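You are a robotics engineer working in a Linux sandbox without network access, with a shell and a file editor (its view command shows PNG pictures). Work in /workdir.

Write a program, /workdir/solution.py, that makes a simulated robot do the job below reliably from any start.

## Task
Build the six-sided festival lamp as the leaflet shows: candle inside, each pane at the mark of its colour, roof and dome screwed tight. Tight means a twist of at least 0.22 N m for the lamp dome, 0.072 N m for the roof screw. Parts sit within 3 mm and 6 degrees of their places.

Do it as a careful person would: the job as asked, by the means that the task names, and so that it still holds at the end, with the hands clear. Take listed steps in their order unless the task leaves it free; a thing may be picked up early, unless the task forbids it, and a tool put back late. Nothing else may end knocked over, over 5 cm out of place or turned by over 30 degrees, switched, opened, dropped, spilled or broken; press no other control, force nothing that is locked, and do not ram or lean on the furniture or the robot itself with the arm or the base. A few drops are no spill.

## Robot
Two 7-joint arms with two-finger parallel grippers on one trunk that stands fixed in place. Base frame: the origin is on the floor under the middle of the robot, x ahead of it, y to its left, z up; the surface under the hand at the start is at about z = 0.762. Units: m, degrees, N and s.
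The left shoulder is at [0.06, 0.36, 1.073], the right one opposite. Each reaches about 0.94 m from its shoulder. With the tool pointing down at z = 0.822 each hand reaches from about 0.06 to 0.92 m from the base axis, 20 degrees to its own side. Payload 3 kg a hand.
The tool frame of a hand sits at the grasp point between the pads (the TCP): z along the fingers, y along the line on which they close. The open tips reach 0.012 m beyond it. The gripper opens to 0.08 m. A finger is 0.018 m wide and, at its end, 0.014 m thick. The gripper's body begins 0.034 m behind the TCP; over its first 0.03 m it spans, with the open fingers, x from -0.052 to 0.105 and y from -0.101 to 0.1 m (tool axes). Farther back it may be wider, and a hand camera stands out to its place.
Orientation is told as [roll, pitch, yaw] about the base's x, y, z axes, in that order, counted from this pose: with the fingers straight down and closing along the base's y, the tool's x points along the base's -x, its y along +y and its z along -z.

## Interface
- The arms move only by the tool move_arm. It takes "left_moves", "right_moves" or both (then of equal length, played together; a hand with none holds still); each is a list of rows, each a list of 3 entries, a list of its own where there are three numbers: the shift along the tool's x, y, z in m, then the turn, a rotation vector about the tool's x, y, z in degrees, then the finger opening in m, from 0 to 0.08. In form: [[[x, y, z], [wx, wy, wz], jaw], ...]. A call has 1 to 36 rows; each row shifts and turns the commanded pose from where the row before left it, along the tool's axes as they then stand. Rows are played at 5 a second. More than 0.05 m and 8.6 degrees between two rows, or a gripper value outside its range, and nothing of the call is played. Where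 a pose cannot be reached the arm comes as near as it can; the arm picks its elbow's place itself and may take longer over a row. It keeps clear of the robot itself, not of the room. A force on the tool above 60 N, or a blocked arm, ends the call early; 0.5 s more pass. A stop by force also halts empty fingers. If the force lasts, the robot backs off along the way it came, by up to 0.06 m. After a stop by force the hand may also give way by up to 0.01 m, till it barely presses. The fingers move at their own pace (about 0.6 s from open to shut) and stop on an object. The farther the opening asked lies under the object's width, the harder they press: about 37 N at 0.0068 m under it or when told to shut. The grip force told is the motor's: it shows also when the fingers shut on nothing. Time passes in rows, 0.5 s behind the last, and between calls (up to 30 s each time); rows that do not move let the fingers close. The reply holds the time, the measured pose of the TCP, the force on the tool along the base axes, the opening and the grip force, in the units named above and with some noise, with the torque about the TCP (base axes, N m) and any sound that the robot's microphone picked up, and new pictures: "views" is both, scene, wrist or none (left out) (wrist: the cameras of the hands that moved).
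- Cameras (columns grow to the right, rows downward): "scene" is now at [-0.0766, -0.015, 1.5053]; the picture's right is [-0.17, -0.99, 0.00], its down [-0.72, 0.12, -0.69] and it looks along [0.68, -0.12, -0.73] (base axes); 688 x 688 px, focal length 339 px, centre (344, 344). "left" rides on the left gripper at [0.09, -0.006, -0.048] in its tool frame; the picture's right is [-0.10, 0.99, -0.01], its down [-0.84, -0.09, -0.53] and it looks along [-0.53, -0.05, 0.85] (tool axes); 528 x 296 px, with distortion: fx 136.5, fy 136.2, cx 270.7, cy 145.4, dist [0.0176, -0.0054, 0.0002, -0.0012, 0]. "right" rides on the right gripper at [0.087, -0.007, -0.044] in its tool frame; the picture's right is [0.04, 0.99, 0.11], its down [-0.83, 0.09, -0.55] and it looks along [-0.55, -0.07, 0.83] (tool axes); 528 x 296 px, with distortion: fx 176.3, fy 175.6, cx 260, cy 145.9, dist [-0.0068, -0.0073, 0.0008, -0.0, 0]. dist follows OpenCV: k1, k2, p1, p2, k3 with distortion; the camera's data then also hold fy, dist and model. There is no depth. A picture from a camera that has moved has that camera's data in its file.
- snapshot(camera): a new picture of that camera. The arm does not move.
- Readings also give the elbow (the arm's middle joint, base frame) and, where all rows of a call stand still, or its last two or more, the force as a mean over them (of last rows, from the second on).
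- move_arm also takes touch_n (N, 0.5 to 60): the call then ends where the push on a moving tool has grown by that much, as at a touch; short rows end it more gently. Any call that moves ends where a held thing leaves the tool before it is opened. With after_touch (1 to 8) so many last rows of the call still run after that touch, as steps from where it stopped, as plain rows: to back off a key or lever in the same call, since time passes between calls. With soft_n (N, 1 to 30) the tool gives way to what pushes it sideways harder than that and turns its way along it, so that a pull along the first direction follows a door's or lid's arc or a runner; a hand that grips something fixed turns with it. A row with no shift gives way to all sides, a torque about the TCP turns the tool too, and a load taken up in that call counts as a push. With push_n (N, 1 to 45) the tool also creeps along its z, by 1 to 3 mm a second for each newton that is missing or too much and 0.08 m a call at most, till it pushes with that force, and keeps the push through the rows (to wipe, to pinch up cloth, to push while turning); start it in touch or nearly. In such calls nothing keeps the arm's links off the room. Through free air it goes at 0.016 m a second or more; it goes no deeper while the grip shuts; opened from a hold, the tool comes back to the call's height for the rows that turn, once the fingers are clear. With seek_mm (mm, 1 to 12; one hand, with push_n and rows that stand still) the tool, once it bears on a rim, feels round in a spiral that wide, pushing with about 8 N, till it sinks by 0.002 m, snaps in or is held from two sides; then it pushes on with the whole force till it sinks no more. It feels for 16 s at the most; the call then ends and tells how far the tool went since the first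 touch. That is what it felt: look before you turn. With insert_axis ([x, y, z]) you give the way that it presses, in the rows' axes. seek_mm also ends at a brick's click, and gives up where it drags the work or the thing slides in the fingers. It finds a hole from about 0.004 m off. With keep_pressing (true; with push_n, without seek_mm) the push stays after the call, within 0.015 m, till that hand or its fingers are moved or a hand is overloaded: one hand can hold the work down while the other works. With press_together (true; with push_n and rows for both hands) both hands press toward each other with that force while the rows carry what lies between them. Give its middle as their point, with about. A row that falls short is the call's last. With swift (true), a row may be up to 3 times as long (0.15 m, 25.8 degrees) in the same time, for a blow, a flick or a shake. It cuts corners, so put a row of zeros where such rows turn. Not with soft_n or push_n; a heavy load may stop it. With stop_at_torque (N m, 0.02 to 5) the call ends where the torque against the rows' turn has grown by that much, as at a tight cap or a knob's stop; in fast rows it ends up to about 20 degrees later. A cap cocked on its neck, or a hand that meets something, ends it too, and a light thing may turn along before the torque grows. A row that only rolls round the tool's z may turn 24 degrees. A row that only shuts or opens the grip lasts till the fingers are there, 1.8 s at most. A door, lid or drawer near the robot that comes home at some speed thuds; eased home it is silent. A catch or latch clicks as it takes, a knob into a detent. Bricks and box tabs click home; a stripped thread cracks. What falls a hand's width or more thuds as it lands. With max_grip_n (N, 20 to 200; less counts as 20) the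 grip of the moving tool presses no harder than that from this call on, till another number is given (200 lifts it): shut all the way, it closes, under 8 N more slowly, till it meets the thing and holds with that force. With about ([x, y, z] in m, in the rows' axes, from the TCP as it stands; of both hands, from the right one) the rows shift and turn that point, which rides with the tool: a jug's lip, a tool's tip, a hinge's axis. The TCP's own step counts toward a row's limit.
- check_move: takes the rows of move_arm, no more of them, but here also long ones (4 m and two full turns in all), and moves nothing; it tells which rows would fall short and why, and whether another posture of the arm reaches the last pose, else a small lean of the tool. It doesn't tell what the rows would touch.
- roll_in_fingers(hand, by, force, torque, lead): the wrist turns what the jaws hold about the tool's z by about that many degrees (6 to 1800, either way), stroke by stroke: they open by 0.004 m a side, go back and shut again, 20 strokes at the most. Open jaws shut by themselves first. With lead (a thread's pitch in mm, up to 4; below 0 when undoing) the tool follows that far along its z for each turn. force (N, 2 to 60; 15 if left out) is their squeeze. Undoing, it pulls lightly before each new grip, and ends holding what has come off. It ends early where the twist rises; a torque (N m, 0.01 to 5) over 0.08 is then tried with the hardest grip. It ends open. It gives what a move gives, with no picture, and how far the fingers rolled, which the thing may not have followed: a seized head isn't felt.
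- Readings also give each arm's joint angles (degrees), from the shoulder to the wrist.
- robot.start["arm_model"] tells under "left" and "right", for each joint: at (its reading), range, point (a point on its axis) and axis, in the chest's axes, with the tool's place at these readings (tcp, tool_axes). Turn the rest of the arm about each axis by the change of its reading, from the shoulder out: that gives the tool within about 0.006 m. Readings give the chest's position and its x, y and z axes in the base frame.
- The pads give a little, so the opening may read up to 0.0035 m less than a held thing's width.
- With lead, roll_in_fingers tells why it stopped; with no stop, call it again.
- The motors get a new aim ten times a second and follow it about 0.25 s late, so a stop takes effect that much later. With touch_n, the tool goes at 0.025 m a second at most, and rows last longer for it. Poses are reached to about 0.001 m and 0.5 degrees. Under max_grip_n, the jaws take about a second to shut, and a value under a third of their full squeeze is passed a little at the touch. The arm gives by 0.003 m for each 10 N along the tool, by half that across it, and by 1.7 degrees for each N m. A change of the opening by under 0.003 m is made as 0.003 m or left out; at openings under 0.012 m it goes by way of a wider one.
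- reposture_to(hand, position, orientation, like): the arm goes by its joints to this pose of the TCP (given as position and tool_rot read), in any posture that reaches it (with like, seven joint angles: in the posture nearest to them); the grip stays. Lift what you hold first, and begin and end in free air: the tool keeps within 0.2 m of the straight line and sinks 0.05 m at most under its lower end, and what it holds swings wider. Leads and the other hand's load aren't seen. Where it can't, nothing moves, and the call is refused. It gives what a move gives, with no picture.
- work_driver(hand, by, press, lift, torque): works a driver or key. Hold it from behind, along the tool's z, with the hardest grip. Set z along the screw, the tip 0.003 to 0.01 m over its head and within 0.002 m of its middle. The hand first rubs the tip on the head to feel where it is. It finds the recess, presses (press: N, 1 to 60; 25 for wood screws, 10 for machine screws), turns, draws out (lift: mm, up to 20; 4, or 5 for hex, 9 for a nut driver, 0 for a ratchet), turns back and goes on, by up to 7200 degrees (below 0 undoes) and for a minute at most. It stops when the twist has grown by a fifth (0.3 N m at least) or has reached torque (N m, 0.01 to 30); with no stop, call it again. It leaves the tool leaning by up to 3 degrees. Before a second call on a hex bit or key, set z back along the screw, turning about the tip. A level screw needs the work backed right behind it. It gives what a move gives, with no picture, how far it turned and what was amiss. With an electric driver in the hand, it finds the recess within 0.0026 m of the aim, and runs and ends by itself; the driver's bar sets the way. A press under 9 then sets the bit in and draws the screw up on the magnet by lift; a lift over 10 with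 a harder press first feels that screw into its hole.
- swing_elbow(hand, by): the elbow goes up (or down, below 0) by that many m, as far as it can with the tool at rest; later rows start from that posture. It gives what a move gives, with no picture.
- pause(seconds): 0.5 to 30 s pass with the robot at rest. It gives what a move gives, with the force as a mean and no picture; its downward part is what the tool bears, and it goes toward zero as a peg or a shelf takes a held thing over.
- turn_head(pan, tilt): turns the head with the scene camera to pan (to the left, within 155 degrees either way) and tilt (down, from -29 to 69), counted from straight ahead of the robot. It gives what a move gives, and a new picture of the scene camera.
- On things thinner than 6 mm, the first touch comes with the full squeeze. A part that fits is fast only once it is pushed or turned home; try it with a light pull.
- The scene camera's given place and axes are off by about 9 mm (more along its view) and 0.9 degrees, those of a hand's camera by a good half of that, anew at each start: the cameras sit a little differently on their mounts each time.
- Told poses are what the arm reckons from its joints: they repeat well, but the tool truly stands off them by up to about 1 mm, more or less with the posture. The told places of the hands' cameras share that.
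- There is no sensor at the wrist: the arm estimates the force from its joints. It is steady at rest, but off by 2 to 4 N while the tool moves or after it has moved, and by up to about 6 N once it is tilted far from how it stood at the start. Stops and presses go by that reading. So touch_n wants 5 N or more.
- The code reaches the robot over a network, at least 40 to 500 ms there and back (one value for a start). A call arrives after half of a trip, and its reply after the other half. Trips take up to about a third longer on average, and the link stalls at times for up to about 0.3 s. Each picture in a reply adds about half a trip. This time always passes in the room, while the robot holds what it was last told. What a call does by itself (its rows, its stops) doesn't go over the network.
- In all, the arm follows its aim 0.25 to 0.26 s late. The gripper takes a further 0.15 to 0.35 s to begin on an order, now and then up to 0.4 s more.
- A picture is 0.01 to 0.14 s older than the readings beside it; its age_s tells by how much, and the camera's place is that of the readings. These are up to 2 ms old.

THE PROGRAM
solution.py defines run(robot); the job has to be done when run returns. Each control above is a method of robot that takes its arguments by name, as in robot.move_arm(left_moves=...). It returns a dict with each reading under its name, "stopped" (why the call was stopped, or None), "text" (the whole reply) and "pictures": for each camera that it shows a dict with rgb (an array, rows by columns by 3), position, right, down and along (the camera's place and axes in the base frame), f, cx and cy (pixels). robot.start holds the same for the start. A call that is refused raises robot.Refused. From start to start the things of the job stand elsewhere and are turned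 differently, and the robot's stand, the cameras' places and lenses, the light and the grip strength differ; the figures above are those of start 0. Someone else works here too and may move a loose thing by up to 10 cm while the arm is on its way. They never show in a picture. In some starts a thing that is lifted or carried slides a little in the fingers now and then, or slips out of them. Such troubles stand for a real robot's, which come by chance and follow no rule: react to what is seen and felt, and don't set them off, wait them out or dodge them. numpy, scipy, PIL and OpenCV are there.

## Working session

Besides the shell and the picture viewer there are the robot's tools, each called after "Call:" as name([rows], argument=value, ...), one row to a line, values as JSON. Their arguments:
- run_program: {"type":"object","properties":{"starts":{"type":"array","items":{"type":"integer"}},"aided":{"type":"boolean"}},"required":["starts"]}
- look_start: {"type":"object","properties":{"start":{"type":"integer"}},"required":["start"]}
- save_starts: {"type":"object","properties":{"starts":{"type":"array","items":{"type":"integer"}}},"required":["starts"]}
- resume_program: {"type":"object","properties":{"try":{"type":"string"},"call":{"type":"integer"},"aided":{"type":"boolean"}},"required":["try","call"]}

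Start 0 reads:
t: 0.0
left_position: [0.63, 0.2008, 1.1119]
left_tool_rot: [0.0, 0.0, 0.0]
left_contact_force: [0.0, 0.0, 0.0]
left_ft_torque: [0.0, 0.0, 0.0]
left_grip_width: 0.08
left_finger_force: 0.1
left_joint angles: [11.1, 6.1, 4.8, 104.7, -0.5, 69.1, 16.0]
left_elbow: [0.1721, 0.3309, 1.3781]
right_position: [0.4919, -0.2776, 1.0326]
right_tool_rot: [0.0, 0.0, 0.0]
right_contact_force: [0.0, 0.0, 0.0]
right_ft_torque: [0.0, 0.0, 0.0]
right_grip_width: 0.08
right_finger_force: 0.0
right_joint angles: [5.5, -16.0, 5.1, 142.1, 1.7, 53.9, 9.4]
right_elbow: [0.0512, -0.3531, 1.399]
chest position: [0.0, -0.0, 1.0729]
chest axes: [[1.0, 0.0002, 0.0], [-0.0002, 1.0, 0.0], [0.0, 0.0, 1.0]]
head pan, tilt: [-9.7, 46.7]
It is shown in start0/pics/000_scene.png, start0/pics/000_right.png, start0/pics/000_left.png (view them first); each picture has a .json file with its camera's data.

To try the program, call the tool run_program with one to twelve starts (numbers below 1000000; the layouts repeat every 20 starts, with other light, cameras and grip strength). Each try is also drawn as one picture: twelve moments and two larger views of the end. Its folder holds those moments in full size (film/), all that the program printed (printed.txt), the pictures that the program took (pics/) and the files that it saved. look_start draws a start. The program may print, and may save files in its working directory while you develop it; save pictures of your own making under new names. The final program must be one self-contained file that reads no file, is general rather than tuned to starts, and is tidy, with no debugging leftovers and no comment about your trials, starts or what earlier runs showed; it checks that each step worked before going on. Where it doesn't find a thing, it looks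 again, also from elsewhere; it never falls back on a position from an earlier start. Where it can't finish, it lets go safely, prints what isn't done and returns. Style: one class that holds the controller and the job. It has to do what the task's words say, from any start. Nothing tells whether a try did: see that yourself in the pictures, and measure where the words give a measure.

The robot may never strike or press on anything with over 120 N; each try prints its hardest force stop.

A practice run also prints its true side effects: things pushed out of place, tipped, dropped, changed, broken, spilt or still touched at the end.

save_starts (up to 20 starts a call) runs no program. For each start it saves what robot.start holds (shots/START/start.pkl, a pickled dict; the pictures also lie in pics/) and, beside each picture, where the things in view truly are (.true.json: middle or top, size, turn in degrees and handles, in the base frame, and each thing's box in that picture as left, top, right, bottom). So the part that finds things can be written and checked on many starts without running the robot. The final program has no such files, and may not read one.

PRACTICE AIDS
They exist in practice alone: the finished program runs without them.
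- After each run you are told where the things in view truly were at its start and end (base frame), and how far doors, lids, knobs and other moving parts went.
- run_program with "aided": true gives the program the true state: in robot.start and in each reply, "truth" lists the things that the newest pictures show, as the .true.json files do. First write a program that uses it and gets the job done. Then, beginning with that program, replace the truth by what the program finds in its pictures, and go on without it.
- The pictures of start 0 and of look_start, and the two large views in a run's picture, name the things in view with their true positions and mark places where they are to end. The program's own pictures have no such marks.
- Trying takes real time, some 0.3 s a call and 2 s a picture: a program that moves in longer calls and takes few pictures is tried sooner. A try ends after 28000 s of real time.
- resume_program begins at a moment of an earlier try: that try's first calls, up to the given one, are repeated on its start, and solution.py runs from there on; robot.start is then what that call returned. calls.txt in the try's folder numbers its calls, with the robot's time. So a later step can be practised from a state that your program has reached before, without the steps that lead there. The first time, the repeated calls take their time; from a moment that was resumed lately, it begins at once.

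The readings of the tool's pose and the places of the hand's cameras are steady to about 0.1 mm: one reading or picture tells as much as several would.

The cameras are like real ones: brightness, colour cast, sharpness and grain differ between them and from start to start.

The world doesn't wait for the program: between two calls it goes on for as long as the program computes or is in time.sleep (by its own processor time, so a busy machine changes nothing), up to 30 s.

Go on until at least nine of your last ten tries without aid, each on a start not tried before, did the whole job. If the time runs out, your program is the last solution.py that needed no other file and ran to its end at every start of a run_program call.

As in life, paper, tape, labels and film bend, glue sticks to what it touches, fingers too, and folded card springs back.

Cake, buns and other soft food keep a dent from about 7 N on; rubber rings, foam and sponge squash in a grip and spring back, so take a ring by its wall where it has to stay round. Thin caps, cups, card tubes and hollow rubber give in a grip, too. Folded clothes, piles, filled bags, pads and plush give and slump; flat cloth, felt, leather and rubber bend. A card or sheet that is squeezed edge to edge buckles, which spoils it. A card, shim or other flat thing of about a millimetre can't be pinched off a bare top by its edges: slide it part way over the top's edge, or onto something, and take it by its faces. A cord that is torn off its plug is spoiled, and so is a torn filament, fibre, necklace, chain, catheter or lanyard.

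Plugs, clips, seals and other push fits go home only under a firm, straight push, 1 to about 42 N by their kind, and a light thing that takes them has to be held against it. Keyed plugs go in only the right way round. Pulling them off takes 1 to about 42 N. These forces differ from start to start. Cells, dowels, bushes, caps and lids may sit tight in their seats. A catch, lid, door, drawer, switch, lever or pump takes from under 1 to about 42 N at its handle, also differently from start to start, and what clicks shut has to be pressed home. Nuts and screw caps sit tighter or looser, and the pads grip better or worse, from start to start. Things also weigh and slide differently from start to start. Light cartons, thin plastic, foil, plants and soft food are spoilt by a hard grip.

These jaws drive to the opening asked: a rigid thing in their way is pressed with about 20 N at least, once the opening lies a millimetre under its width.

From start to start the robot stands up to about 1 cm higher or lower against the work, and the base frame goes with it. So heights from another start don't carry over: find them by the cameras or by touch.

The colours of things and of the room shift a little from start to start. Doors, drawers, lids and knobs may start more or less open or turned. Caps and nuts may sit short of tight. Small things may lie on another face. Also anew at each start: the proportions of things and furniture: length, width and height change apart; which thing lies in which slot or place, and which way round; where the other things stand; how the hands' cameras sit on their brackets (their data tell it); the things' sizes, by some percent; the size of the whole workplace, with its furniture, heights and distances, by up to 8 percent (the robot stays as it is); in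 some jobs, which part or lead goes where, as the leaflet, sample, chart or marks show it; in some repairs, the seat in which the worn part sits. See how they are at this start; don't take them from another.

```bash
cd /workdir && ls -laR . | head -50 && cat start0/pics/*.json
```

```text
.:
total 16
drwxr-xr-x  4 agent agent 4096 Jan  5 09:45 .
drwxr-xr-x 22 root  root  4096 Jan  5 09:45 ..
drwxr-xr-x  2 agent agent 4096 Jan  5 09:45 pics
drwxr-xr-x  3 agent agent 4096 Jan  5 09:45 start0

./pics:
total 8
drwxr-xr-x 2 agent agent 4096 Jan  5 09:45 .
drwxr-xr-x 4 agent agent 4096 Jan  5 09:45 ..

./start0:
total 12
drwxr-xr-x 3 agent agent 4096 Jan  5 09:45 .
drwxr-xr-x 4 agent agent 4096 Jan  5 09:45 ..
drwxr-xr-x 2 agent agent 4096 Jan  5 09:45 pics

./start0/pics:
total 1184
drwxr-xr-x 2 agent agent   4096 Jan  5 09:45 .
drwxr-xr-x 3 agent agent   4096 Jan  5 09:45 ..
-rw-r--r-- 1 agent agent    277 Jan  1  1970 000_left.json
-rw-r--r-- 1 agent agent 244801 Jan  1  1970 000_left.png
-rw-r--r-- 1 agent agent    277 Jan  1  1970 000_right.json
-rw-r--r-- 1 agent agent 227771 Jan  1  1970 000_right.png
-rw-r--r-- 1 agent agent    200 Jan  1  1970 000_scene.json
-rw-r--r-- 1 agent agent 714773 Jan  1  1970 000_scene.png
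{"position": [0.5396, 0.194, 1.1602], "right": [0.1049, 0.9944, 0.0122], "down": [0.8436, -0.0955, 0.5284], "along": [0.5267, -0.0451, -0.8488], "f": 136.5, "cx": 270.7, "cy": 145.4, "fy": 136.2, "dist": [0.0176, -0.0054, 0.0002, -0.0012, 0], "model": "radial", "age_s": 0.047}{"position": [0.4044, -0.2845, 1.0758], "right": [-0.037, 0.9937, -0.1064], "down": [0.8314, 0.0897, 0.5485], "along": [0.5545, -0.0682, -0.8294], "f": 176.3, "cx": 260.0, "cy": 145.9, "fy": 175.6, "dist": [-0.0068, -0.0073, 0.0008, -0.0, 0], "model": "radial", "age_s": 0.035}{"position": [-0.0766, -0.015, 1.5053], "right": [-0.1684, -0.9857, 0.0], "down": [-0.7175, 0.1226, -0.6857], "along": [0.6759, -0.1155, -0.7279], "f": 339.2, "cx": 344.0, "cy": 344.0, "age_s": 0.035}
```

View /workdir/start0/pics/000_scene.png

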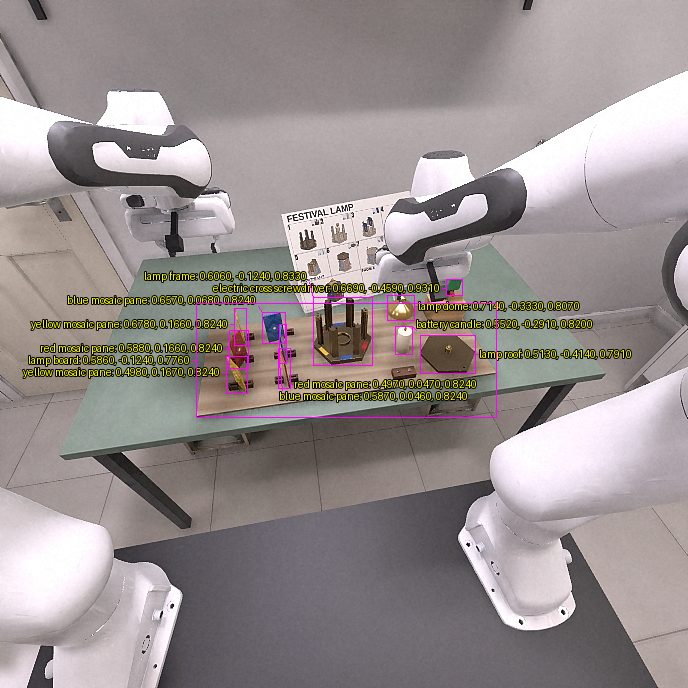

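View /workdir/start0/pics/000_right.png

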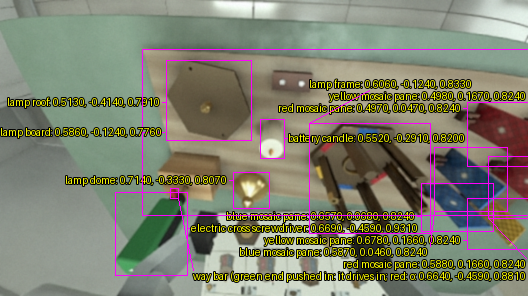

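View /workdir/start0/pics/000_left.png

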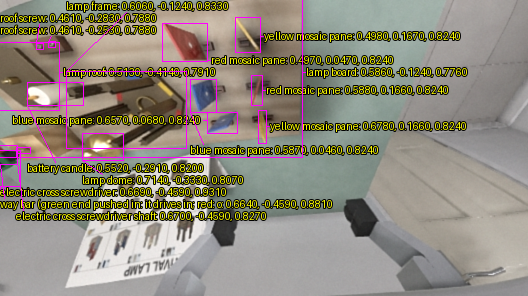

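Call:
save_starts(starts=[0,1,2,3,4,5,6,7,8,9,10,11,12,13,14,15,16,17,18,19])

```text
shots/0: start.pkl, pics/000_scene.true.json, pics/000_right.true.json, pics/000_left.true.json
shots/1: start.pkl, pics/000_scene.true.json, pics/000_right.true.json, pics/000_left.true.json
shots/2: start.pkl, pics/000_scene.true.json, pics/000_right.true.json, pics/000_left.true.json
shots/3: start.pkl, pics/000_scene.true.json, pics/000_right.true.json, pics/000_left.true.json
shots/4: start.pkl, pics/000_scene.true.json, pics/000_right.true.json, pics/000_left.true.json
shots/5: start.pkl, pics/000_scene.true.json, pics/000_right.true.json, pics/000_left.true.json
shots/6: start.pkl, pics/000_scene.true.json, pics/000_right.true.json, pics/000_left.true.json
shots/7: start.pkl, pics/000_scene.true.json, pics/000_right.true.json, pics/000_left.true.json
shots/8: start.pkl, pics/000_scene.true.json, pics/000_right.true.json, pics/000_left.true.json
shots/9: start.pkl, pics/000_scene.true.json, pics/000_right.true.json, pics/000_left.true.json
shots/10: start.pkl, pics/000_scene.true.json, pics/000_right.true.json, pics/000_left.true.json
shots/11: start.pkl, pics/000_scene.true.json, pics/000_right.true.json, pics/000_left.true.json
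shots/12: start.pkl, pics/000_scene.true.json, pics/000_right.true.json, pics/000_left.true.json
shots/13: start.pkl, pics/000_scene.true.json, pics/000_right.true.json, pics/000_left.true.json
shots/14: start.pkl, pics/000_scene.true.json, pics/000_right.true.json, pics/000_left.true.json
shots/15: start.pkl, pics/000_scene.true.json, pics/000_right.true.json, pics/000_left.true.json
shots/16: start.pkl, pics/000_scene.true.json, pics/000_right.true.json, pics/000_left.true.json
shots/17: start.pkl, pics/000_scene.true.json, pics/000_right.true.json, pics/000_left.true.json
shots/18: start.pkl, pics/000_scene.true.json, pics/000_right.true.json, pics/000_left.true.json
shots/19: start.pkl, pics/000_scene.true.json, pics/000_right.true.json, pics/000_left.true.json
```

```bash
cd /workdir && ls shots/0 shots/0/* pics | head -40; nproc; free -g; python3 -c "import cv2,scipy,numpy,sys;print(cv2.__version__,scipy.__version__,numpy.__version__,sys.version)"; pip list 2>/dev/null
```

```text
shots/0/start.pkl

pics:

shots/0:
pics
start.pkl

shots/0/pics:
000_left.json
000_left.png
000_left.true.json
000_right.json
000_right.png
000_right.true.json
000_scene.json
000_scene.png
000_scene.true.json
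2
               total        used        free      shared  buff/cache   available
Mem:               3           0           3           0           0           3
Swap:              0           0           0
4.12.0 1.16.1 2.3.5 3.13.15 (main, Aug  5 2026, 12:25:43) [GCC 15.3.0]
```

```bash
cd /workdir && cat shots/0/pics/000_scene.true.json; echo; cat shots/0/pics/000_left.true.json; echo;  cat shots/0/pics/000_right.true.json; python3 -c "
import pickle
d=pickle.load(open('shots/0/start.pkl','rb'))
for k,v in d.items():
    if k=='pictures':
        for c,p in v.items(): print(c,{a:(b if a!='rgb' else b.shape) for a,b in p.items()})
    else: print(k,repr(v))
"
```

```text
{"time_s": 0.0, "things": [{"name": "blue mosaic pane", "centre": [0.657, 0.068, 0.824], "size": [0.051, 0.004, 0.104], "yaw": -79.0, "tilt": 0, "foot_top_z": [0.772, 0.876], "box": [262, 312, 285, 343]}, {"name": "red mosaic pane", "centre": [0.497, 0.047, 0.824], "size": [0.051, 0.004, 0.104], "yaw": 12.0, "tilt": 0, "foot_top_z": [0.772, 0.876], "box": [278, 348, 290, 388]}, {"name": "yellow mosaic pane", "centre": [0.678, 0.166, 0.824], "size": [0.051, 0.004, 0.104], "yaw": 11.0, "tilt": 0, "foot_top_z": [0.772, 0.876], "box": [234, 308, 246, 345]}, {"name": "blue mosaic pane", "centre": [0.587, 0.046, 0.824], "size": [0.051, 0.004, 0.104], "yaw": 175.0, "tilt": 0, "foot_top_z": [0.772, 0.876], "box": [279, 324, 286, 363]}, {"name": "red mosaic pane", "centre": [0.588, 0.166, 0.824], "size": [0.051, 0.004, 0.104], "yaw": 153.0, "tilt": 0, "foot_top_z": [0.772, 0.876], "box": [229, 330, 248, 368]}, {"name": "yellow mosaic pane", "centre": [0.498, 0.167, 0.824], "size": [0.051, 0.004, 0.104], "yaw": -146.0, "tilt": 0, "foot_top_z": [0.772, 0.876], "box": [226, 356, 247, 393]}, {"name": "battery candle",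 "centre": [0.552, -0.291, 0.82], "size": [0.038, 0.038, 0.096], "yaw": -55.0, "tilt": 0, "foot_top_z": [0.772, 0.868], "box": [395, 326, 412, 354]}, {"name": "lamp roof", "centre": [0.513, -0.414, 0.791], "size": [0.159, 0.138, 0.037], "yaw": 21.0, "tilt": 0, "foot_top_z": [0.772, 0.809], "box": [420, 335, 475, 373]}, {"name": "roof screw", "centre": [0.461, -0.253, 0.788], "size": [0.009, 0.009, 0.013], "yaw": -170.0, "tilt": 0, "foot_top_z": [0.781, 0.794]}, {"name": "roof screw", "centre": [0.461, -0.283, 0.788], "size": [0.009, 0.009, 0.013], "yaw": -139.0, "tilt": 0, "foot_top_z": [0.781, 0.794]}, {"name": "lamp dome", "centre": [0.714, -0.333, 0.807], "size": [0.088, 0.088, 0.07], "yaw": -159.0, "tilt": 0, "foot_top_z": [0.772, 0.842], "box": [387, 295, 414, 320]}, {"name": "electric cross screwdriver", "centre": [0.669, -0.459, 0.931], "size": [0.042, 0.042, 0.134], "yaw": -90.0, "tilt": 1, "foot_top_z": [0.864, 0.999], "box": [446, 279, 462, 295]}, {"name": "way bar (green end pushed in: it drives in; red: o", "centre": [0.664, -0.459, 0.881], "moves": "slides", "axis": [-1.0, 0.01, -0.01], "now": 0.005, "shut_open": [-0.005, 0.005]}, {"name": "lamp frame", "centre": [0.606, -0.124, 0.833], "size": [0.176, 0.152, 0.122], "yaw": -90.0, "tilt": 0, "foot_top_z": [0.772, 0.894], "box": [313, 297, 372, 365]}, {"name": "lamp board", "centre": [0.586, -0.124, 0.776], "size": [0.8, 0.32, 0.028], "yaw": -90.0, "tilt": 0, "foot_top_z": [0.762, 0.79], "box": [196, 303, 496, 417]}, {"name": "electric cross screwdriver shaft", "centre": [0.67, -0.459, 0.827], "moves": "turns", "axis": [-0.01, 0.0, 1.0], "pivot": [0.67, -0.459, 0.778], "now": 0.0, "shut_open": [0.0, 360.0]}]}
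{"time_s": 0.0, "things": [{"name": "blue mosaic pane", "centre": [0.657, 0.068, 0.824], "size": [0.051, 0.004, 0.104], "yaw": -79.0, "tilt": 0, "foot_top_z": [0.772, 0.876], "box": [207, 112, 237, 133]}, {"name": "red mosaic pane", "centre": [0.497, 0.047, 0.824], "size": [0.051, 0.004, 0.104], "yaw": 12.0, "tilt": 0, "foot_top_z": [0.772, 0.876], "box": [162, 23, 207, 61]}, {"name": "yellow mosaic pane", "centre": [0.678, 0.166, 0.824], "size": [0.051, 0.004, 0.104], "yaw": 11.0, "tilt": 0, "foot_top_z": [0.772, 0.876], "box": [258, 110, 266, 143]}, {"name": "blue mosaic pane", "centre": [0.587, 0.046, 0.824], "size": [0.051, 0.004, 0.104], "yaw": 175.0, "tilt": 0, "foot_top_z": [0.772, 0.876], "box": [190, 79, 216, 112]}, {"name": "red mosaic pane", "centre": [0.588, 0.166, 0.824], "size": [0.051, 0.004, 0.104], "yaw": 153.0, "tilt": 0, "foot_top_z": [0.772, 0.876], "box": [251, 75, 262, 105]}, {"name": "yellow mosaic pane", "centre": [0.498, 0.167, 0.824], "size": [0.051, 0.004, 0.104], "yaw": -146.0, "tilt": 0, "foot_top_z": [0.772, 0.876], "box": [235, 17, 260, 52]}, {"name": "battery candle", "centre": [0.552, -0.291, 0.82], "size": [0.038, 0.038, 0.096], "yaw": -55.0, "tilt": 0, "foot_top_z": [0.772, 0.868], "box": [27, 82, 83, 105]}, {"name": "lamp roof", "centre": [0.513, -0.414, 0.791], "size": [0.159, 0.138, 0.037], "yaw": 21.0, "tilt": 0, "foot_top_z": [0.772, 0.809], "box": [-21, 42, 59, 110]}, {"name": "roof screw", "centre": [0.461, -0.253, 0.788], "size": [0.009, 0.009, 0.013], "yaw": -170.0, "tilt": 0, "foot_top_z": [0.781, 0.794], "box": [48, 41, 55, 47]}, {"name": "roof screw", "centre": [0.461, -0.283, 0.788], "size": [0.009, 0.009, 0.013], "yaw": -139.0, "tilt": 0, "foot_top_z": [0.781, 0.794], "box": [36, 43, 43, 49]}, {"name": "lamp dome", "centre":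 [0.714, -0.333, 0.807], "size": [0.088, 0.088, 0.07], "yaw": -159.0, "tilt": 0, "foot_top_z": [0.772, 0.842], "box": [82, 133, 123, 160]}, {"name": "electric cross screwdriver", "centre": [0.669, -0.459, 0.931], "size": [0.042, 0.042, 0.134], "yaw": -90.0, "tilt": 1, "foot_top_z": [0.864, 0.999], "box": [-24, 150, 20, 186]}, {"name": "way bar (green end pushed in: it drives in; red: o", "centre": [0.664, -0.459, 0.881], "moves": "slides", "axis": [-1.0, 0.01, -0.01], "now": 0.005, "shut_open": [-0.005, 0.005], "box": [-8, 145, 17, 164]}, {"name": "lamp frame", "centre": [0.606, -0.124, 0.833], "size": [0.176, 0.152, 0.122], "yaw": -90.0, "tilt": 0, "foot_top_z": [0.772, 0.894], "box": [66, 71, 186, 148]}, {"name": "lamp board", "centre": [0.586, -0.124, 0.776], "size": [0.8, 0.32, 0.028], "yaw": -90.0, "tilt": 0, "foot_top_z": [0.762, 0.79], "box": [-24, -9, 302, 157]}, {"name": "electric cross screwdriver shaft", "centre": [0.67, -0.459, 0.827], "moves": "turns", "axis": [-0.01, 0.0, 1.0], "pivot": [0.67, -0.459, 0.778], "now": 0.0, "shut_open": [0.0, 360.0], "box": [16, 147, 30, 153]}]}
{"time_s": 0.0, "things": [{"name": "blue mosaic pane", "centre": [0.657, 0.068, 0.824], "size": [0.051, 0.004, 0.104], "yaw": -79.0, "tilt": 0, "foot_top_z": [0.772, 0.876], "box": [421, 183, 493, 231]}, {"name": "red mosaic pane", "centre": [0.497, 0.047, 0.824], "size": [0.051, 0.004, 0.104], "yaw": 12.0, "tilt": 0, "foot_top_z": [0.772, 0.876], "box": [467, 102, 549, 166]}, {"name": "yellow mosaic pane", "centre": [0.678, 0.166, 0.824], "size": [0.051, 0.004, 0.104], "yaw": 11.0, "tilt": 0, "foot_top_z": [0.772, 0.876], "box": [467, 198, 528, 249]}, {"name": "blue mosaic pane", "centre": [0.587, 0.046, 0.824], "size": [0.051, 0.004, 0.104], "yaw": 175.0, "tilt": 0, "foot_top_z": [0.772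, 0.876], "box": [434, 147, 507, 211]}, {"name": "red mosaic pane", "centre": [0.588, 0.166, 0.824], "size": [0.051, 0.004, 0.104], "yaw": 153.0, "tilt": 0, "foot_top_z": [0.772, 0.876], "box": [488, 156, 565, 218]}, {"name": "yellow mosaic pane", "centre": [0.498, 0.167, 0.824], "size": [0.051, 0.004, 0.104], "yaw": -146.0, "tilt": 0, "foot_top_z": [0.772, 0.876], "box": [536, 111, 566, 159]}, {"name": "battery candle", "centre": [0.552, -0.291, 0.82], "size": [0.038, 0.038, 0.096], "yaw": -55.0, "tilt": 0, "foot_top_z": [0.772, 0.868], "box": [260, 119, 284, 158]}, {"name": "lamp roof", "centre": [0.513, -0.414, 0.791], "size": [0.159, 0.138, 0.037], "yaw": 21.0, "tilt": 0, "foot_top_z": [0.772, 0.809], "box": [166, 60, 251, 140]}, {"name": "roof screw", "centre": [0.461, -0.253, 0.788], "size": [0.009, 0.009, 0.013], "yaw": -170.0, "tilt": 0, "foot_top_z": [0.781, 0.794]}, {"name": "roof screw", "centre": [0.461, -0.283, 0.788], "size": [0.009, 0.009, 0.013], "yaw": -139.0, "tilt": 0, "foot_top_z": [0.781, 0.794]}, {"name": "lamp dome", "centre": [0.714, -0.333, 0.807], "size": [0.088, 0.088, 0.07], "yaw": -159.0, "tilt": 0, "foot_top_z": [0.772, 0.842], "box": [233, 172, 269, 208]}, {"name": "electric cross screwdriver", "centre": [0.669, -0.459, 0.931], "size": [0.042, 0.042, 0.134], "yaw": -90.0, "tilt": 1, "foot_top_z": [0.864, 0.999], "box": [115, 192, 187, 275]}, {"name": "way bar (green end pushed in: it drives in; red: o", "centre": [0.664, -0.459, 0.881], "moves": "slides", "axis": [-1.0, 0.01, -0.01], "now": 0.005, "shut_open": [-0.005, 0.005], "box": [170, 188, 178, 198]}, {"name": "lamp frame", "centre": [0.606, -0.124, 0.833], "size": [0.176, 0.152, 0.122], "yaw": -90.0, "tilt": 0, "foot_top_z": [0.772, 0.894], "box": [309, 123, 430, 233]}, {"name": "lamp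 board", "centre": [0.586, -0.124, 0.776], "size": [0.8, 0.32, 0.028], "yaw": -90.0, "tilt": 0, "foot_top_z": [0.762, 0.79], "box": [142, 49, 562, 215]}, {"name": "electric cross screwdriver shaft", "centre": [0.67, -0.459, 0.827], "moves": "turns", "axis": [-0.01, 0.0, 1.0], "pivot": [0.67, -0.459, 0.778], "now": 0.0, "shut_open": [0.0, 360.0]}]}stopped None
text 't: 0.0\nleft_position: [0.63, 0.2008, 1.1119]\nleft_tool_rot: [0.0, 0.0, 0.0]\nleft_contact_force: [0.0, 0.0, 0.0]\nleft_ft_torque: [0.0, 0.0, 0.0]\nleft_grip_width: 0.08\nleft_finger_force: 0.1\nleft_joint angles: [11.1, 6.1, 4.8, 104.7, -0.5, 69.1, 16.0]\nleft_elbow: [0.1721, 0.3309, 1.3781]\nright_position: [0.4919, -0.2776, 1.0326]\nright_tool_rot: [0.0, 0.0, 0.0]\nright_contact_force: [0.0, 0.0, 0.0]\nright_ft_torque: [0.0, 0.0, 0.0]\nright_grip_width: 0.08\nright_finger_force: 0.0\nright_joint angles: [5.5, -16.0, 5.1, 142.1, 1.7, 53.9, 9.4]\nright_elbow: [0.0512, -0.3531, 1.399]\nchest position: [0.0, -0.0, 1.0729]\nchest axes: [[1.0, 0.0002, 0.0], [-0.0002, 1.0, 0.0], [0.0, 0.0, 1.0]]\nhead pan, tilt: [-9.7, 46.7]'
t 0.0
left_position [0.63, 0.2008, 1.1119]
left_tool_rot [0.0, 0.0, 0.0]
left_contact_force [0.0, 0.0, 0.0]
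left_ft_torque [0.0, 0.0, 0.0]
left_grip_width 0.08
left_finger_force 0.1
left_joint angles [11.1, 6.1, 4.8, 104.7, -0.5, 69.1, 16.0]
left_elbow [0.1721, 0.3309, 1.3781]
right_position [0.4919, -0.2776, 1.0326]
right_tool_rot [0.0, 0.0, 0.0]
right_contact_force [0.0, 0.0, 0.0]
right_ft_torque [0.0, 0.0, 0.0]
right_grip_width 0.08
right_finger_force 0.0
right_joint angles [5.5, -16.0, 5.1, 142.1, 1.7, 53.9, 9.4]
right_elbow [0.0512, -0.3531, 1.399]
chest position [0.0, -0.0, 1.0729]
chest axes [[1.0, 0.0002, 0.0], [-0.0002, 1.0, 0.0], [0.0, 0.0, 1.0]]
head pan, tilt [-9.7, 46.7]
scene {'position': array([-0.0766, -0.015 ,  1.5053]), 'right': array([-0.1684, -0.9857,  0.    ]), 'down': array([-0.7175,  0.1226, -0.6857]), 'along': array([ 0.6759, -0.1155, -0.7279]), 'f': 339.2, 'cx': 344.0, 'cy': 344.0, 'age_s': 0.035, 'rgb': (688, 688, 3)}
right {'position': array([ 0.4044, -0.2845,  1.0758]), 'right': array([-0.037 ,  0.9937, -0.1064]), 'down': array([0.8314, 0.0897, 0.5485]), 'along': array([ 0.5545, -0.0682, -0.8294]), 'f': 176.3, 'cx': 260.0, 'cy': 145.9, 'fy': 175.6, 'dist': array([-0.0068, -0.0073,  0.0008, -0.    ,  0.    ]), 'model': 'radial', 'age_s': 0.035, 'rgb': (296, 528, 3)}
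left {'position': array([0.5396, 0.194 , 1.1602]), 'right': array([0.1049, 0.9944, 0.0122]), 'down': array([ 0.8436, -0.0955,  0.5284]), 'along': array([ 0.5267, -0.0451, -0.8488]), 'f': 136.5, 'cx': 270.7, 'cy': 145.4, 'fy': 136.2, 'dist': array([ 0.0176, -0.0054,  0.0002, -0.0012,  0.    ]), 'model': 'radial', 'age_s': 0.047, 'rgb': (296, 528, 3)}
arm_model {'left': {'at': [11.08, 6.12, 4.75, 104.74, -0.51, 69.13, 16.01], 'range': [[-164.0, 164.0], [-99.0, 99.0], [-164.0, 164.0], [6.0, 174.0], [-164.0, 164.0], [-33.0, 179.0], [-209.0, 119.0]], 'point': [[0.06, 0.36, 0.0], [0.06, 0.36, 0.0], [0.093, 0.3535, 0.3142], [0.1719, 0.3311, 0.3054], [0.5454, 0.2248, 0.246], [0.5454, 0.2248, 0.246], [0.63, 0.2005, 0.139]], 'axis': [[0.0, 0.0, -1.0], [0.1923, 0.9813, 0.0], [-0.1046, 0.0205, -0.9943], [0.2724, 0.9621, -0.0088], [-0.8984, 0.2576, 0.3557], [0.2755, 0.9613, -0.0004], [-0.0006, 0.0006, 1.0]], 'slides': [False, False, False, False, False, False, False], 'tcp': [0.6301, 0.2005, 0.039], 'tool_axes': [[-1.0, -0.0003, -0.0006], [-0.0003, 1.0, -0.0006], [0.0006, -0.0006, -1.0]]}, 'right': {'at': [5.55, -15.97, 5.13, 142.07, 1.71, 53.86, 9.45], 'range': [[-164.0, 164.0], [-99.0, 99.0], [-164.0, 164.0], [6.0, 174.0], [-164.0, 164.0], [-33.0, 179.0], [-209.0, 119.0]], 'point': [[0.06, -0.36, 0.0], [0.06, -0.36, 0.0], [-0.0266, -0.3684, 0.3038], [0.0514, -0.3534, 0.3264], [0.4048, -0.2921, 0.1665], [0.4048, -0.2921, 0.1665], [0.4916, -0.2777, 0.0595]], 'axis': [[0.0, 0.0, 1.0], [-0.0966, 0.9953, 0.0], [-0.2739, -0.0266, 0.9614], [-0.1818, 0.983, -0.0246], [0.7966, 0.1325, -0.5898], [-0.1645, 0.9864, -0.0005], [0.0, -0.0005, -1.0]], 'slides': [False, False, False, False, False, False, False], 'tcp': [0.4916, -0.2777, -0.0405], 'tool_axes': [[-1.0, -0.0003, 0.0], [-0.0003, 1.0, -0.0005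], [0.0, -0.0005, -1.0]]}}
```

```bash
cd /workdir && mkdir -p tmp && python3 -c "
from PIL import Image
im=Image.open('shots/0/pics/000_scene.png').crop((180,170,520,430)).resize((1360,1040),Image.LANCZOS); im.save('tmp/a.png')
W=Image.new('RGB',(5*400,4*400))
for i in range(20):
    W.paste(Image.open(f'shots/{i}/pics/000_scene.png').crop((144,120,544,520)),((i%5)*400,(i//5)*400))
W.save('tmp/b.png')
"
```

```text
(no output)
```

View /workdir/tmp/a.png

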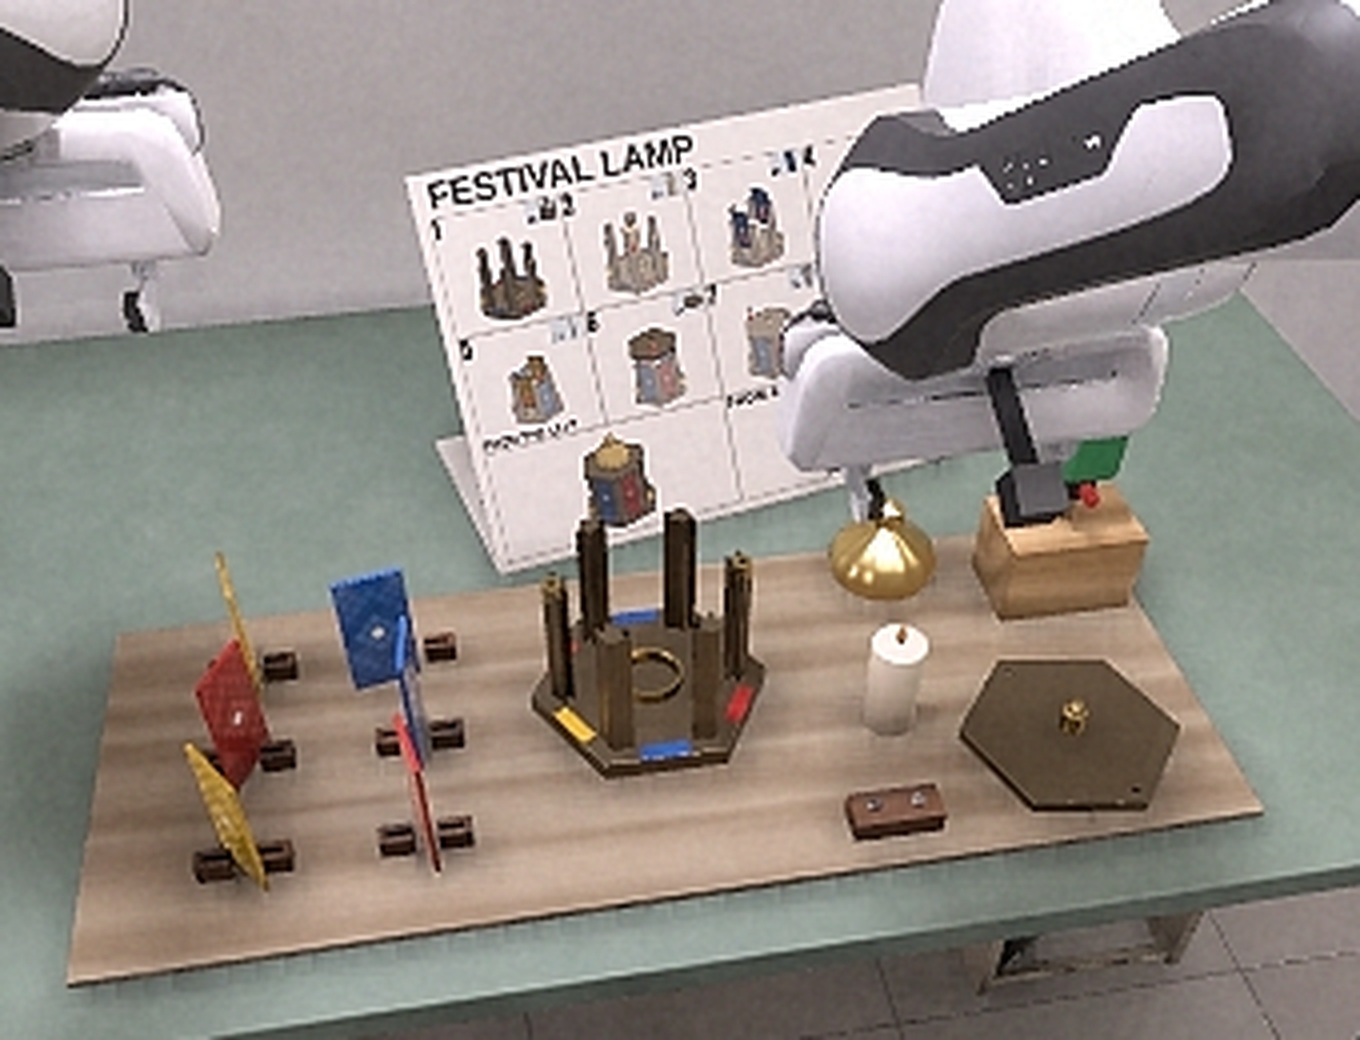

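View /workdir/tmp/b.png

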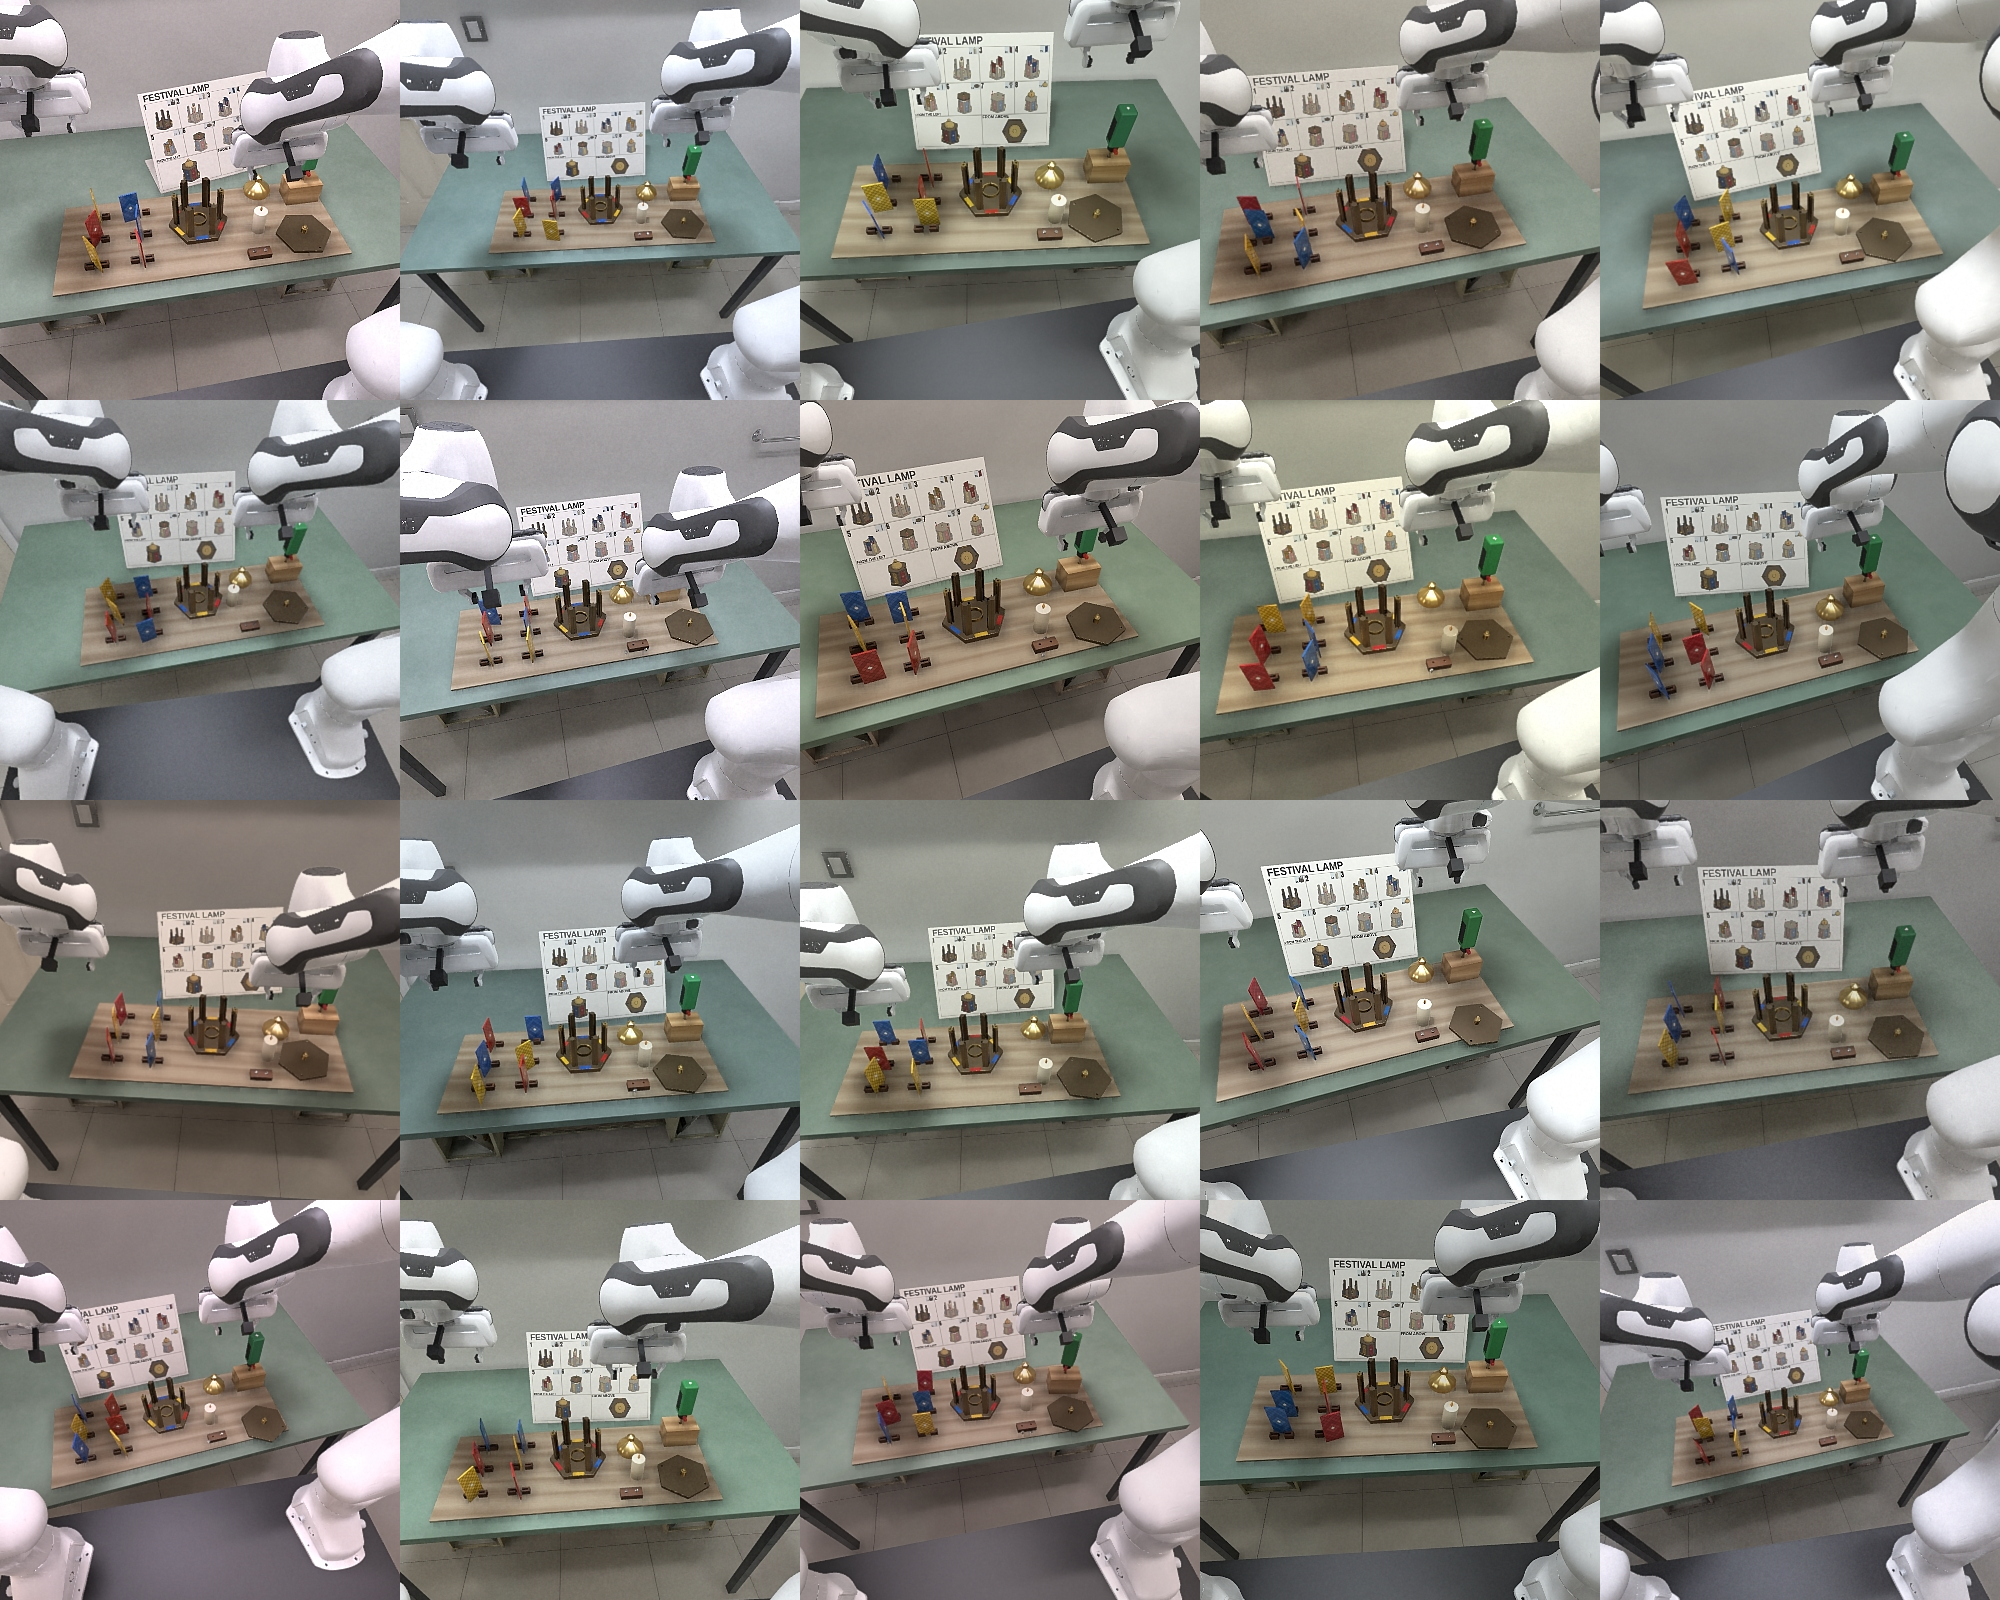

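```bash
cd /workdir && cat > tmp/tr.py <<'E'
import json,pickle,numpy as np
def truth(i):
    out={}
    for c in ('scene','left','right'):
        for t in json.load(open(f'/workdir/shots/{i}/pics/000_{c}.true.json'))['things']:
            out[(t['name'],tuple(t['centre']))]=t
    return list(out.values())
E
python3 - <<'E'
import sys; sys.path.insert(0,'tmp')
from tr import *
for nm in ['lamp frame','lamp board','battery candle','lamp roof','lamp dome','electric cross screwdriver','way bar','roof screw']:
    print(nm)
    for i in range(20):
        T=truth(i)
        fr=[t for t in T if t['name']=='lamp frame'][0]
        a=np.radians(fr['yaw']+90); R=np.array([[np.cos(a),np.sin(a)],[-np.sin(a),np.cos(a)]])
        s=''
        for t in T:
            if t['name']==nm or (nm=='way bar' and t['name'].startswith(nm)):
                rel=R@(np.array(t['centre'][:2])-fr['centre'][:2])
                if nm=='lamp frame': rel=np.array(t['centre'][:2])
                s+=f" {np.round(rel*1000).astype(int)} {[int(round(x*1000)) for x in t.get('size',[])]} {t.get('yaw',t.get('now'))} {t.get('foot_top_z',t.get('axis'))}"
        if i<8 or nm in('lamp frame',) : print(' ',i,s)
E
```

```text
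lamp frame
  0  [ 606 -124] [176, 152, 122] -90.0 [0.772, 0.894]
  1  [654 -52] [176, 152, 122] -91.0 [0.746, 0.868]
  2  [496 -85] [176, 152, 122] -96.0 [0.797, 0.919]
  3  [599 -68] [176, 152, 122] -89.0 [0.806, 0.928]
  4  [ 503 -127] [176, 152, 122] -93.0 [0.791, 0.913]
  5  [489 -59] [176, 152, 122] -86.0 [0.789, 0.911]
  6  [ 630 -153] [176, 152, 122] -92.0 [0.75, 0.872]
  7  [ 570 -185] [176, 152, 122] -91.0 [0.811, 0.933]
  8  [ 534 -122] [176, 152, 122] -94.0 [0.801, 0.923]
  9  [ 548 -199] [176, 152, 122] -95.0 [0.754, 0.876]
  10  [629  -3] [176, 152, 122] -90.0 [0.734, 0.856]
  11  [ 648 -101] [176, 152, 122] -96.0 [0.813, 0.935]
  12  [534 -31] [176, 152, 122] -94.0 [0.791, 0.913]
  13  [510 -22] [176, 152, 122] -84.0 [0.814, 0.936]
  14  [494 -71] [176, 152, 122] -92.0 [0.79, 0.912]
  15  [477  31] [176, 152, 122] -84.0 [0.725, 0.847]
  16  [564  30] [176, 152, 122] -88.0 [0.794, 0.916]
  17  [597 -54] [176, 152, 122] -94.0 [0.745, 0.867]
  18  [587 -15] [176, 152, 122] -89.0 [0.765, 0.887]
  19  [609 -38] [176, 152, 122] -83.0 [0.758, 0.88]
lamp board
  0  [-20   0] [800, 320, 28] -90.0 [0.762, 0.79]
  1  [-20   1] [800, 320, 28] -91.0 [0.736, 0.764]
  2  [-20   0] [800, 320, 28] -96.0 [0.787, 0.815]
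  3 
  4  [-20   0] [800, 320, 28] -93.0 [0.781, 0.809]
  5 
  6  [-20  -7] [800, 320, 28] -93.0 [0.74, 0.768]
  7  [-20   0] [800, 320, 28] -91.0 [0.801, 0.829]
battery candle
  0  [ -54 -167] [38, 38, 96] -55.0 [0.772, 0.868]
  1  [ -62 -149] [38, 38, 96] 171.0 [0.746, 0.842]
  2  [ -90 -166] [38, 38, 96] -44.0 [0.797, 0.893]
  3  [ -65 -140] [38, 38, 96] -28.0 [0.806, 0.902]
  4  [ -45 -144] [38, 38, 96] 19.0 [0.791, 0.887]
  5  [ -32 -113] [38, 38, 96] -39.0 [0.789, 0.885]
  6  [ -85 -139] [38, 38, 96] -174.0 [0.75, 0.846]
  7  [ -85 -158] [38, 38, 96] 1.0 [0.811, 0.907]
lamp roof
  0  [ -93 -290] [159, 138, 37] 21.0 [0.772, 0.809]
  1  [ -89 -301] [159, 138, 37] -39.0 [0.746, 0.783]
  2  [ -96 -275] [159, 138, 37] 41.0 [0.797, 0.834]
  3  [ -95 -276] [159, 138, 37] -123.0 [0.806, 0.843]
  4  [-100 -254] [159, 138, 37] 60.0 [0.791, 0.828]
  5  [ -86 -293] [159, 138, 37] 75.0 [0.789, 0.826]
  6  [-101 -338] [159, 138, 37] 172.0 [0.75, 0.787]
  7  [-113 -306] [159, 138, 37] -127.0 [0.811, 0.848]
lamp dome
  0  [ 108 -209] [88, 88, 70] -159.0 [0.772, 0.842]
  1  [  80 -191] [88, 88, 70] -8.0 [0.746, 0.816]
  2  [  52 -173] [88, 88, 70] 142.0 [0.797, 0.867]
  3  [  90 -170] [88, 88, 70] -151.0 [0.806, 0.876]
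  4  [ 115 -217] [88, 88, 70] 10.0 [0.791, 0.861]
  5  [  68 -173] [88, 88, 70] -16.0 [0.789, 0.859]
  6  [  90 -165] [88, 88, 70] -99.0 [0.75, 0.82]
  7  [  76 -215] [88, 88, 70] 117.0 [0.811, 0.881]
electric cross screwdriver
  0  [  63 -335] [42, 42, 134] -90.0 [0.864, 0.999]
  1  [  67 -335] [42, 42, 134] -91.0 [0.837, 0.972]
  2  [  63 -335] [42, 42, 134] -96.0 [0.889, 1.023]
  3  [  63 -335] [42, 42, 134] -89.0 [0.897, 1.032]
  4  [  65 -335] [42, 42, 134] -93.0 [0.883, 1.018]
  5  [  64 -335] [42, 42, 134] -86.0 [0.881, 1.015]
  6  [  60 -300] [42, 42, 134] -94.0 [0.841, 0.977]
  7  [  64 -337] [42, 42, 134] -91.0 [0.902, 1.037]
way bar
  0  [  58 -335] [] 0.005 [-1.0, 0.01, -0.01]
  1  [  62 -335] [] 0.005 [-1.0, 0.01, -0.01]
  2  [  58 -336] [] 0.005 [-0.99, 0.11, -0.01]
  3  [  59 -335] [] 0.005 [-1.0, -0.02, -0.01]
  4  [  61 -335] [] 0.005 [-1.0, 0.05, -0.01]
  5  [  59 -335] [] 0.005 [-1.0, -0.07, -0.01]
  6  [  56 -301] [] 0.005 [-1.0, 0.07, -0.02]
  7  [  59 -336] [] 0.005 [-1.0, 0.02, 0.01]
roof screw
  0  [-145 -129] [9, 9, 13] -170.0 [0.781, 0.794] [-145 -159] [9, 9, 13] -139.0 [0.781, 0.794]
  1 
  2 
  3  [-145 -129] [9, 9, 13] 82.0 [0.815, 0.828] [-145 -159] [9, 9, 13] -89.0 [0.815, 0.828]
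  4 
  5  [-144 -129] [9, 9, 13] 113.0 [0.798, 0.811] [-144 -159] [9, 9, 13] -86.0 [0.798, 0.811]
  6 
  7  [-175 -127] [9, 9, 13] 101.0 [0.811, 0.824]
```

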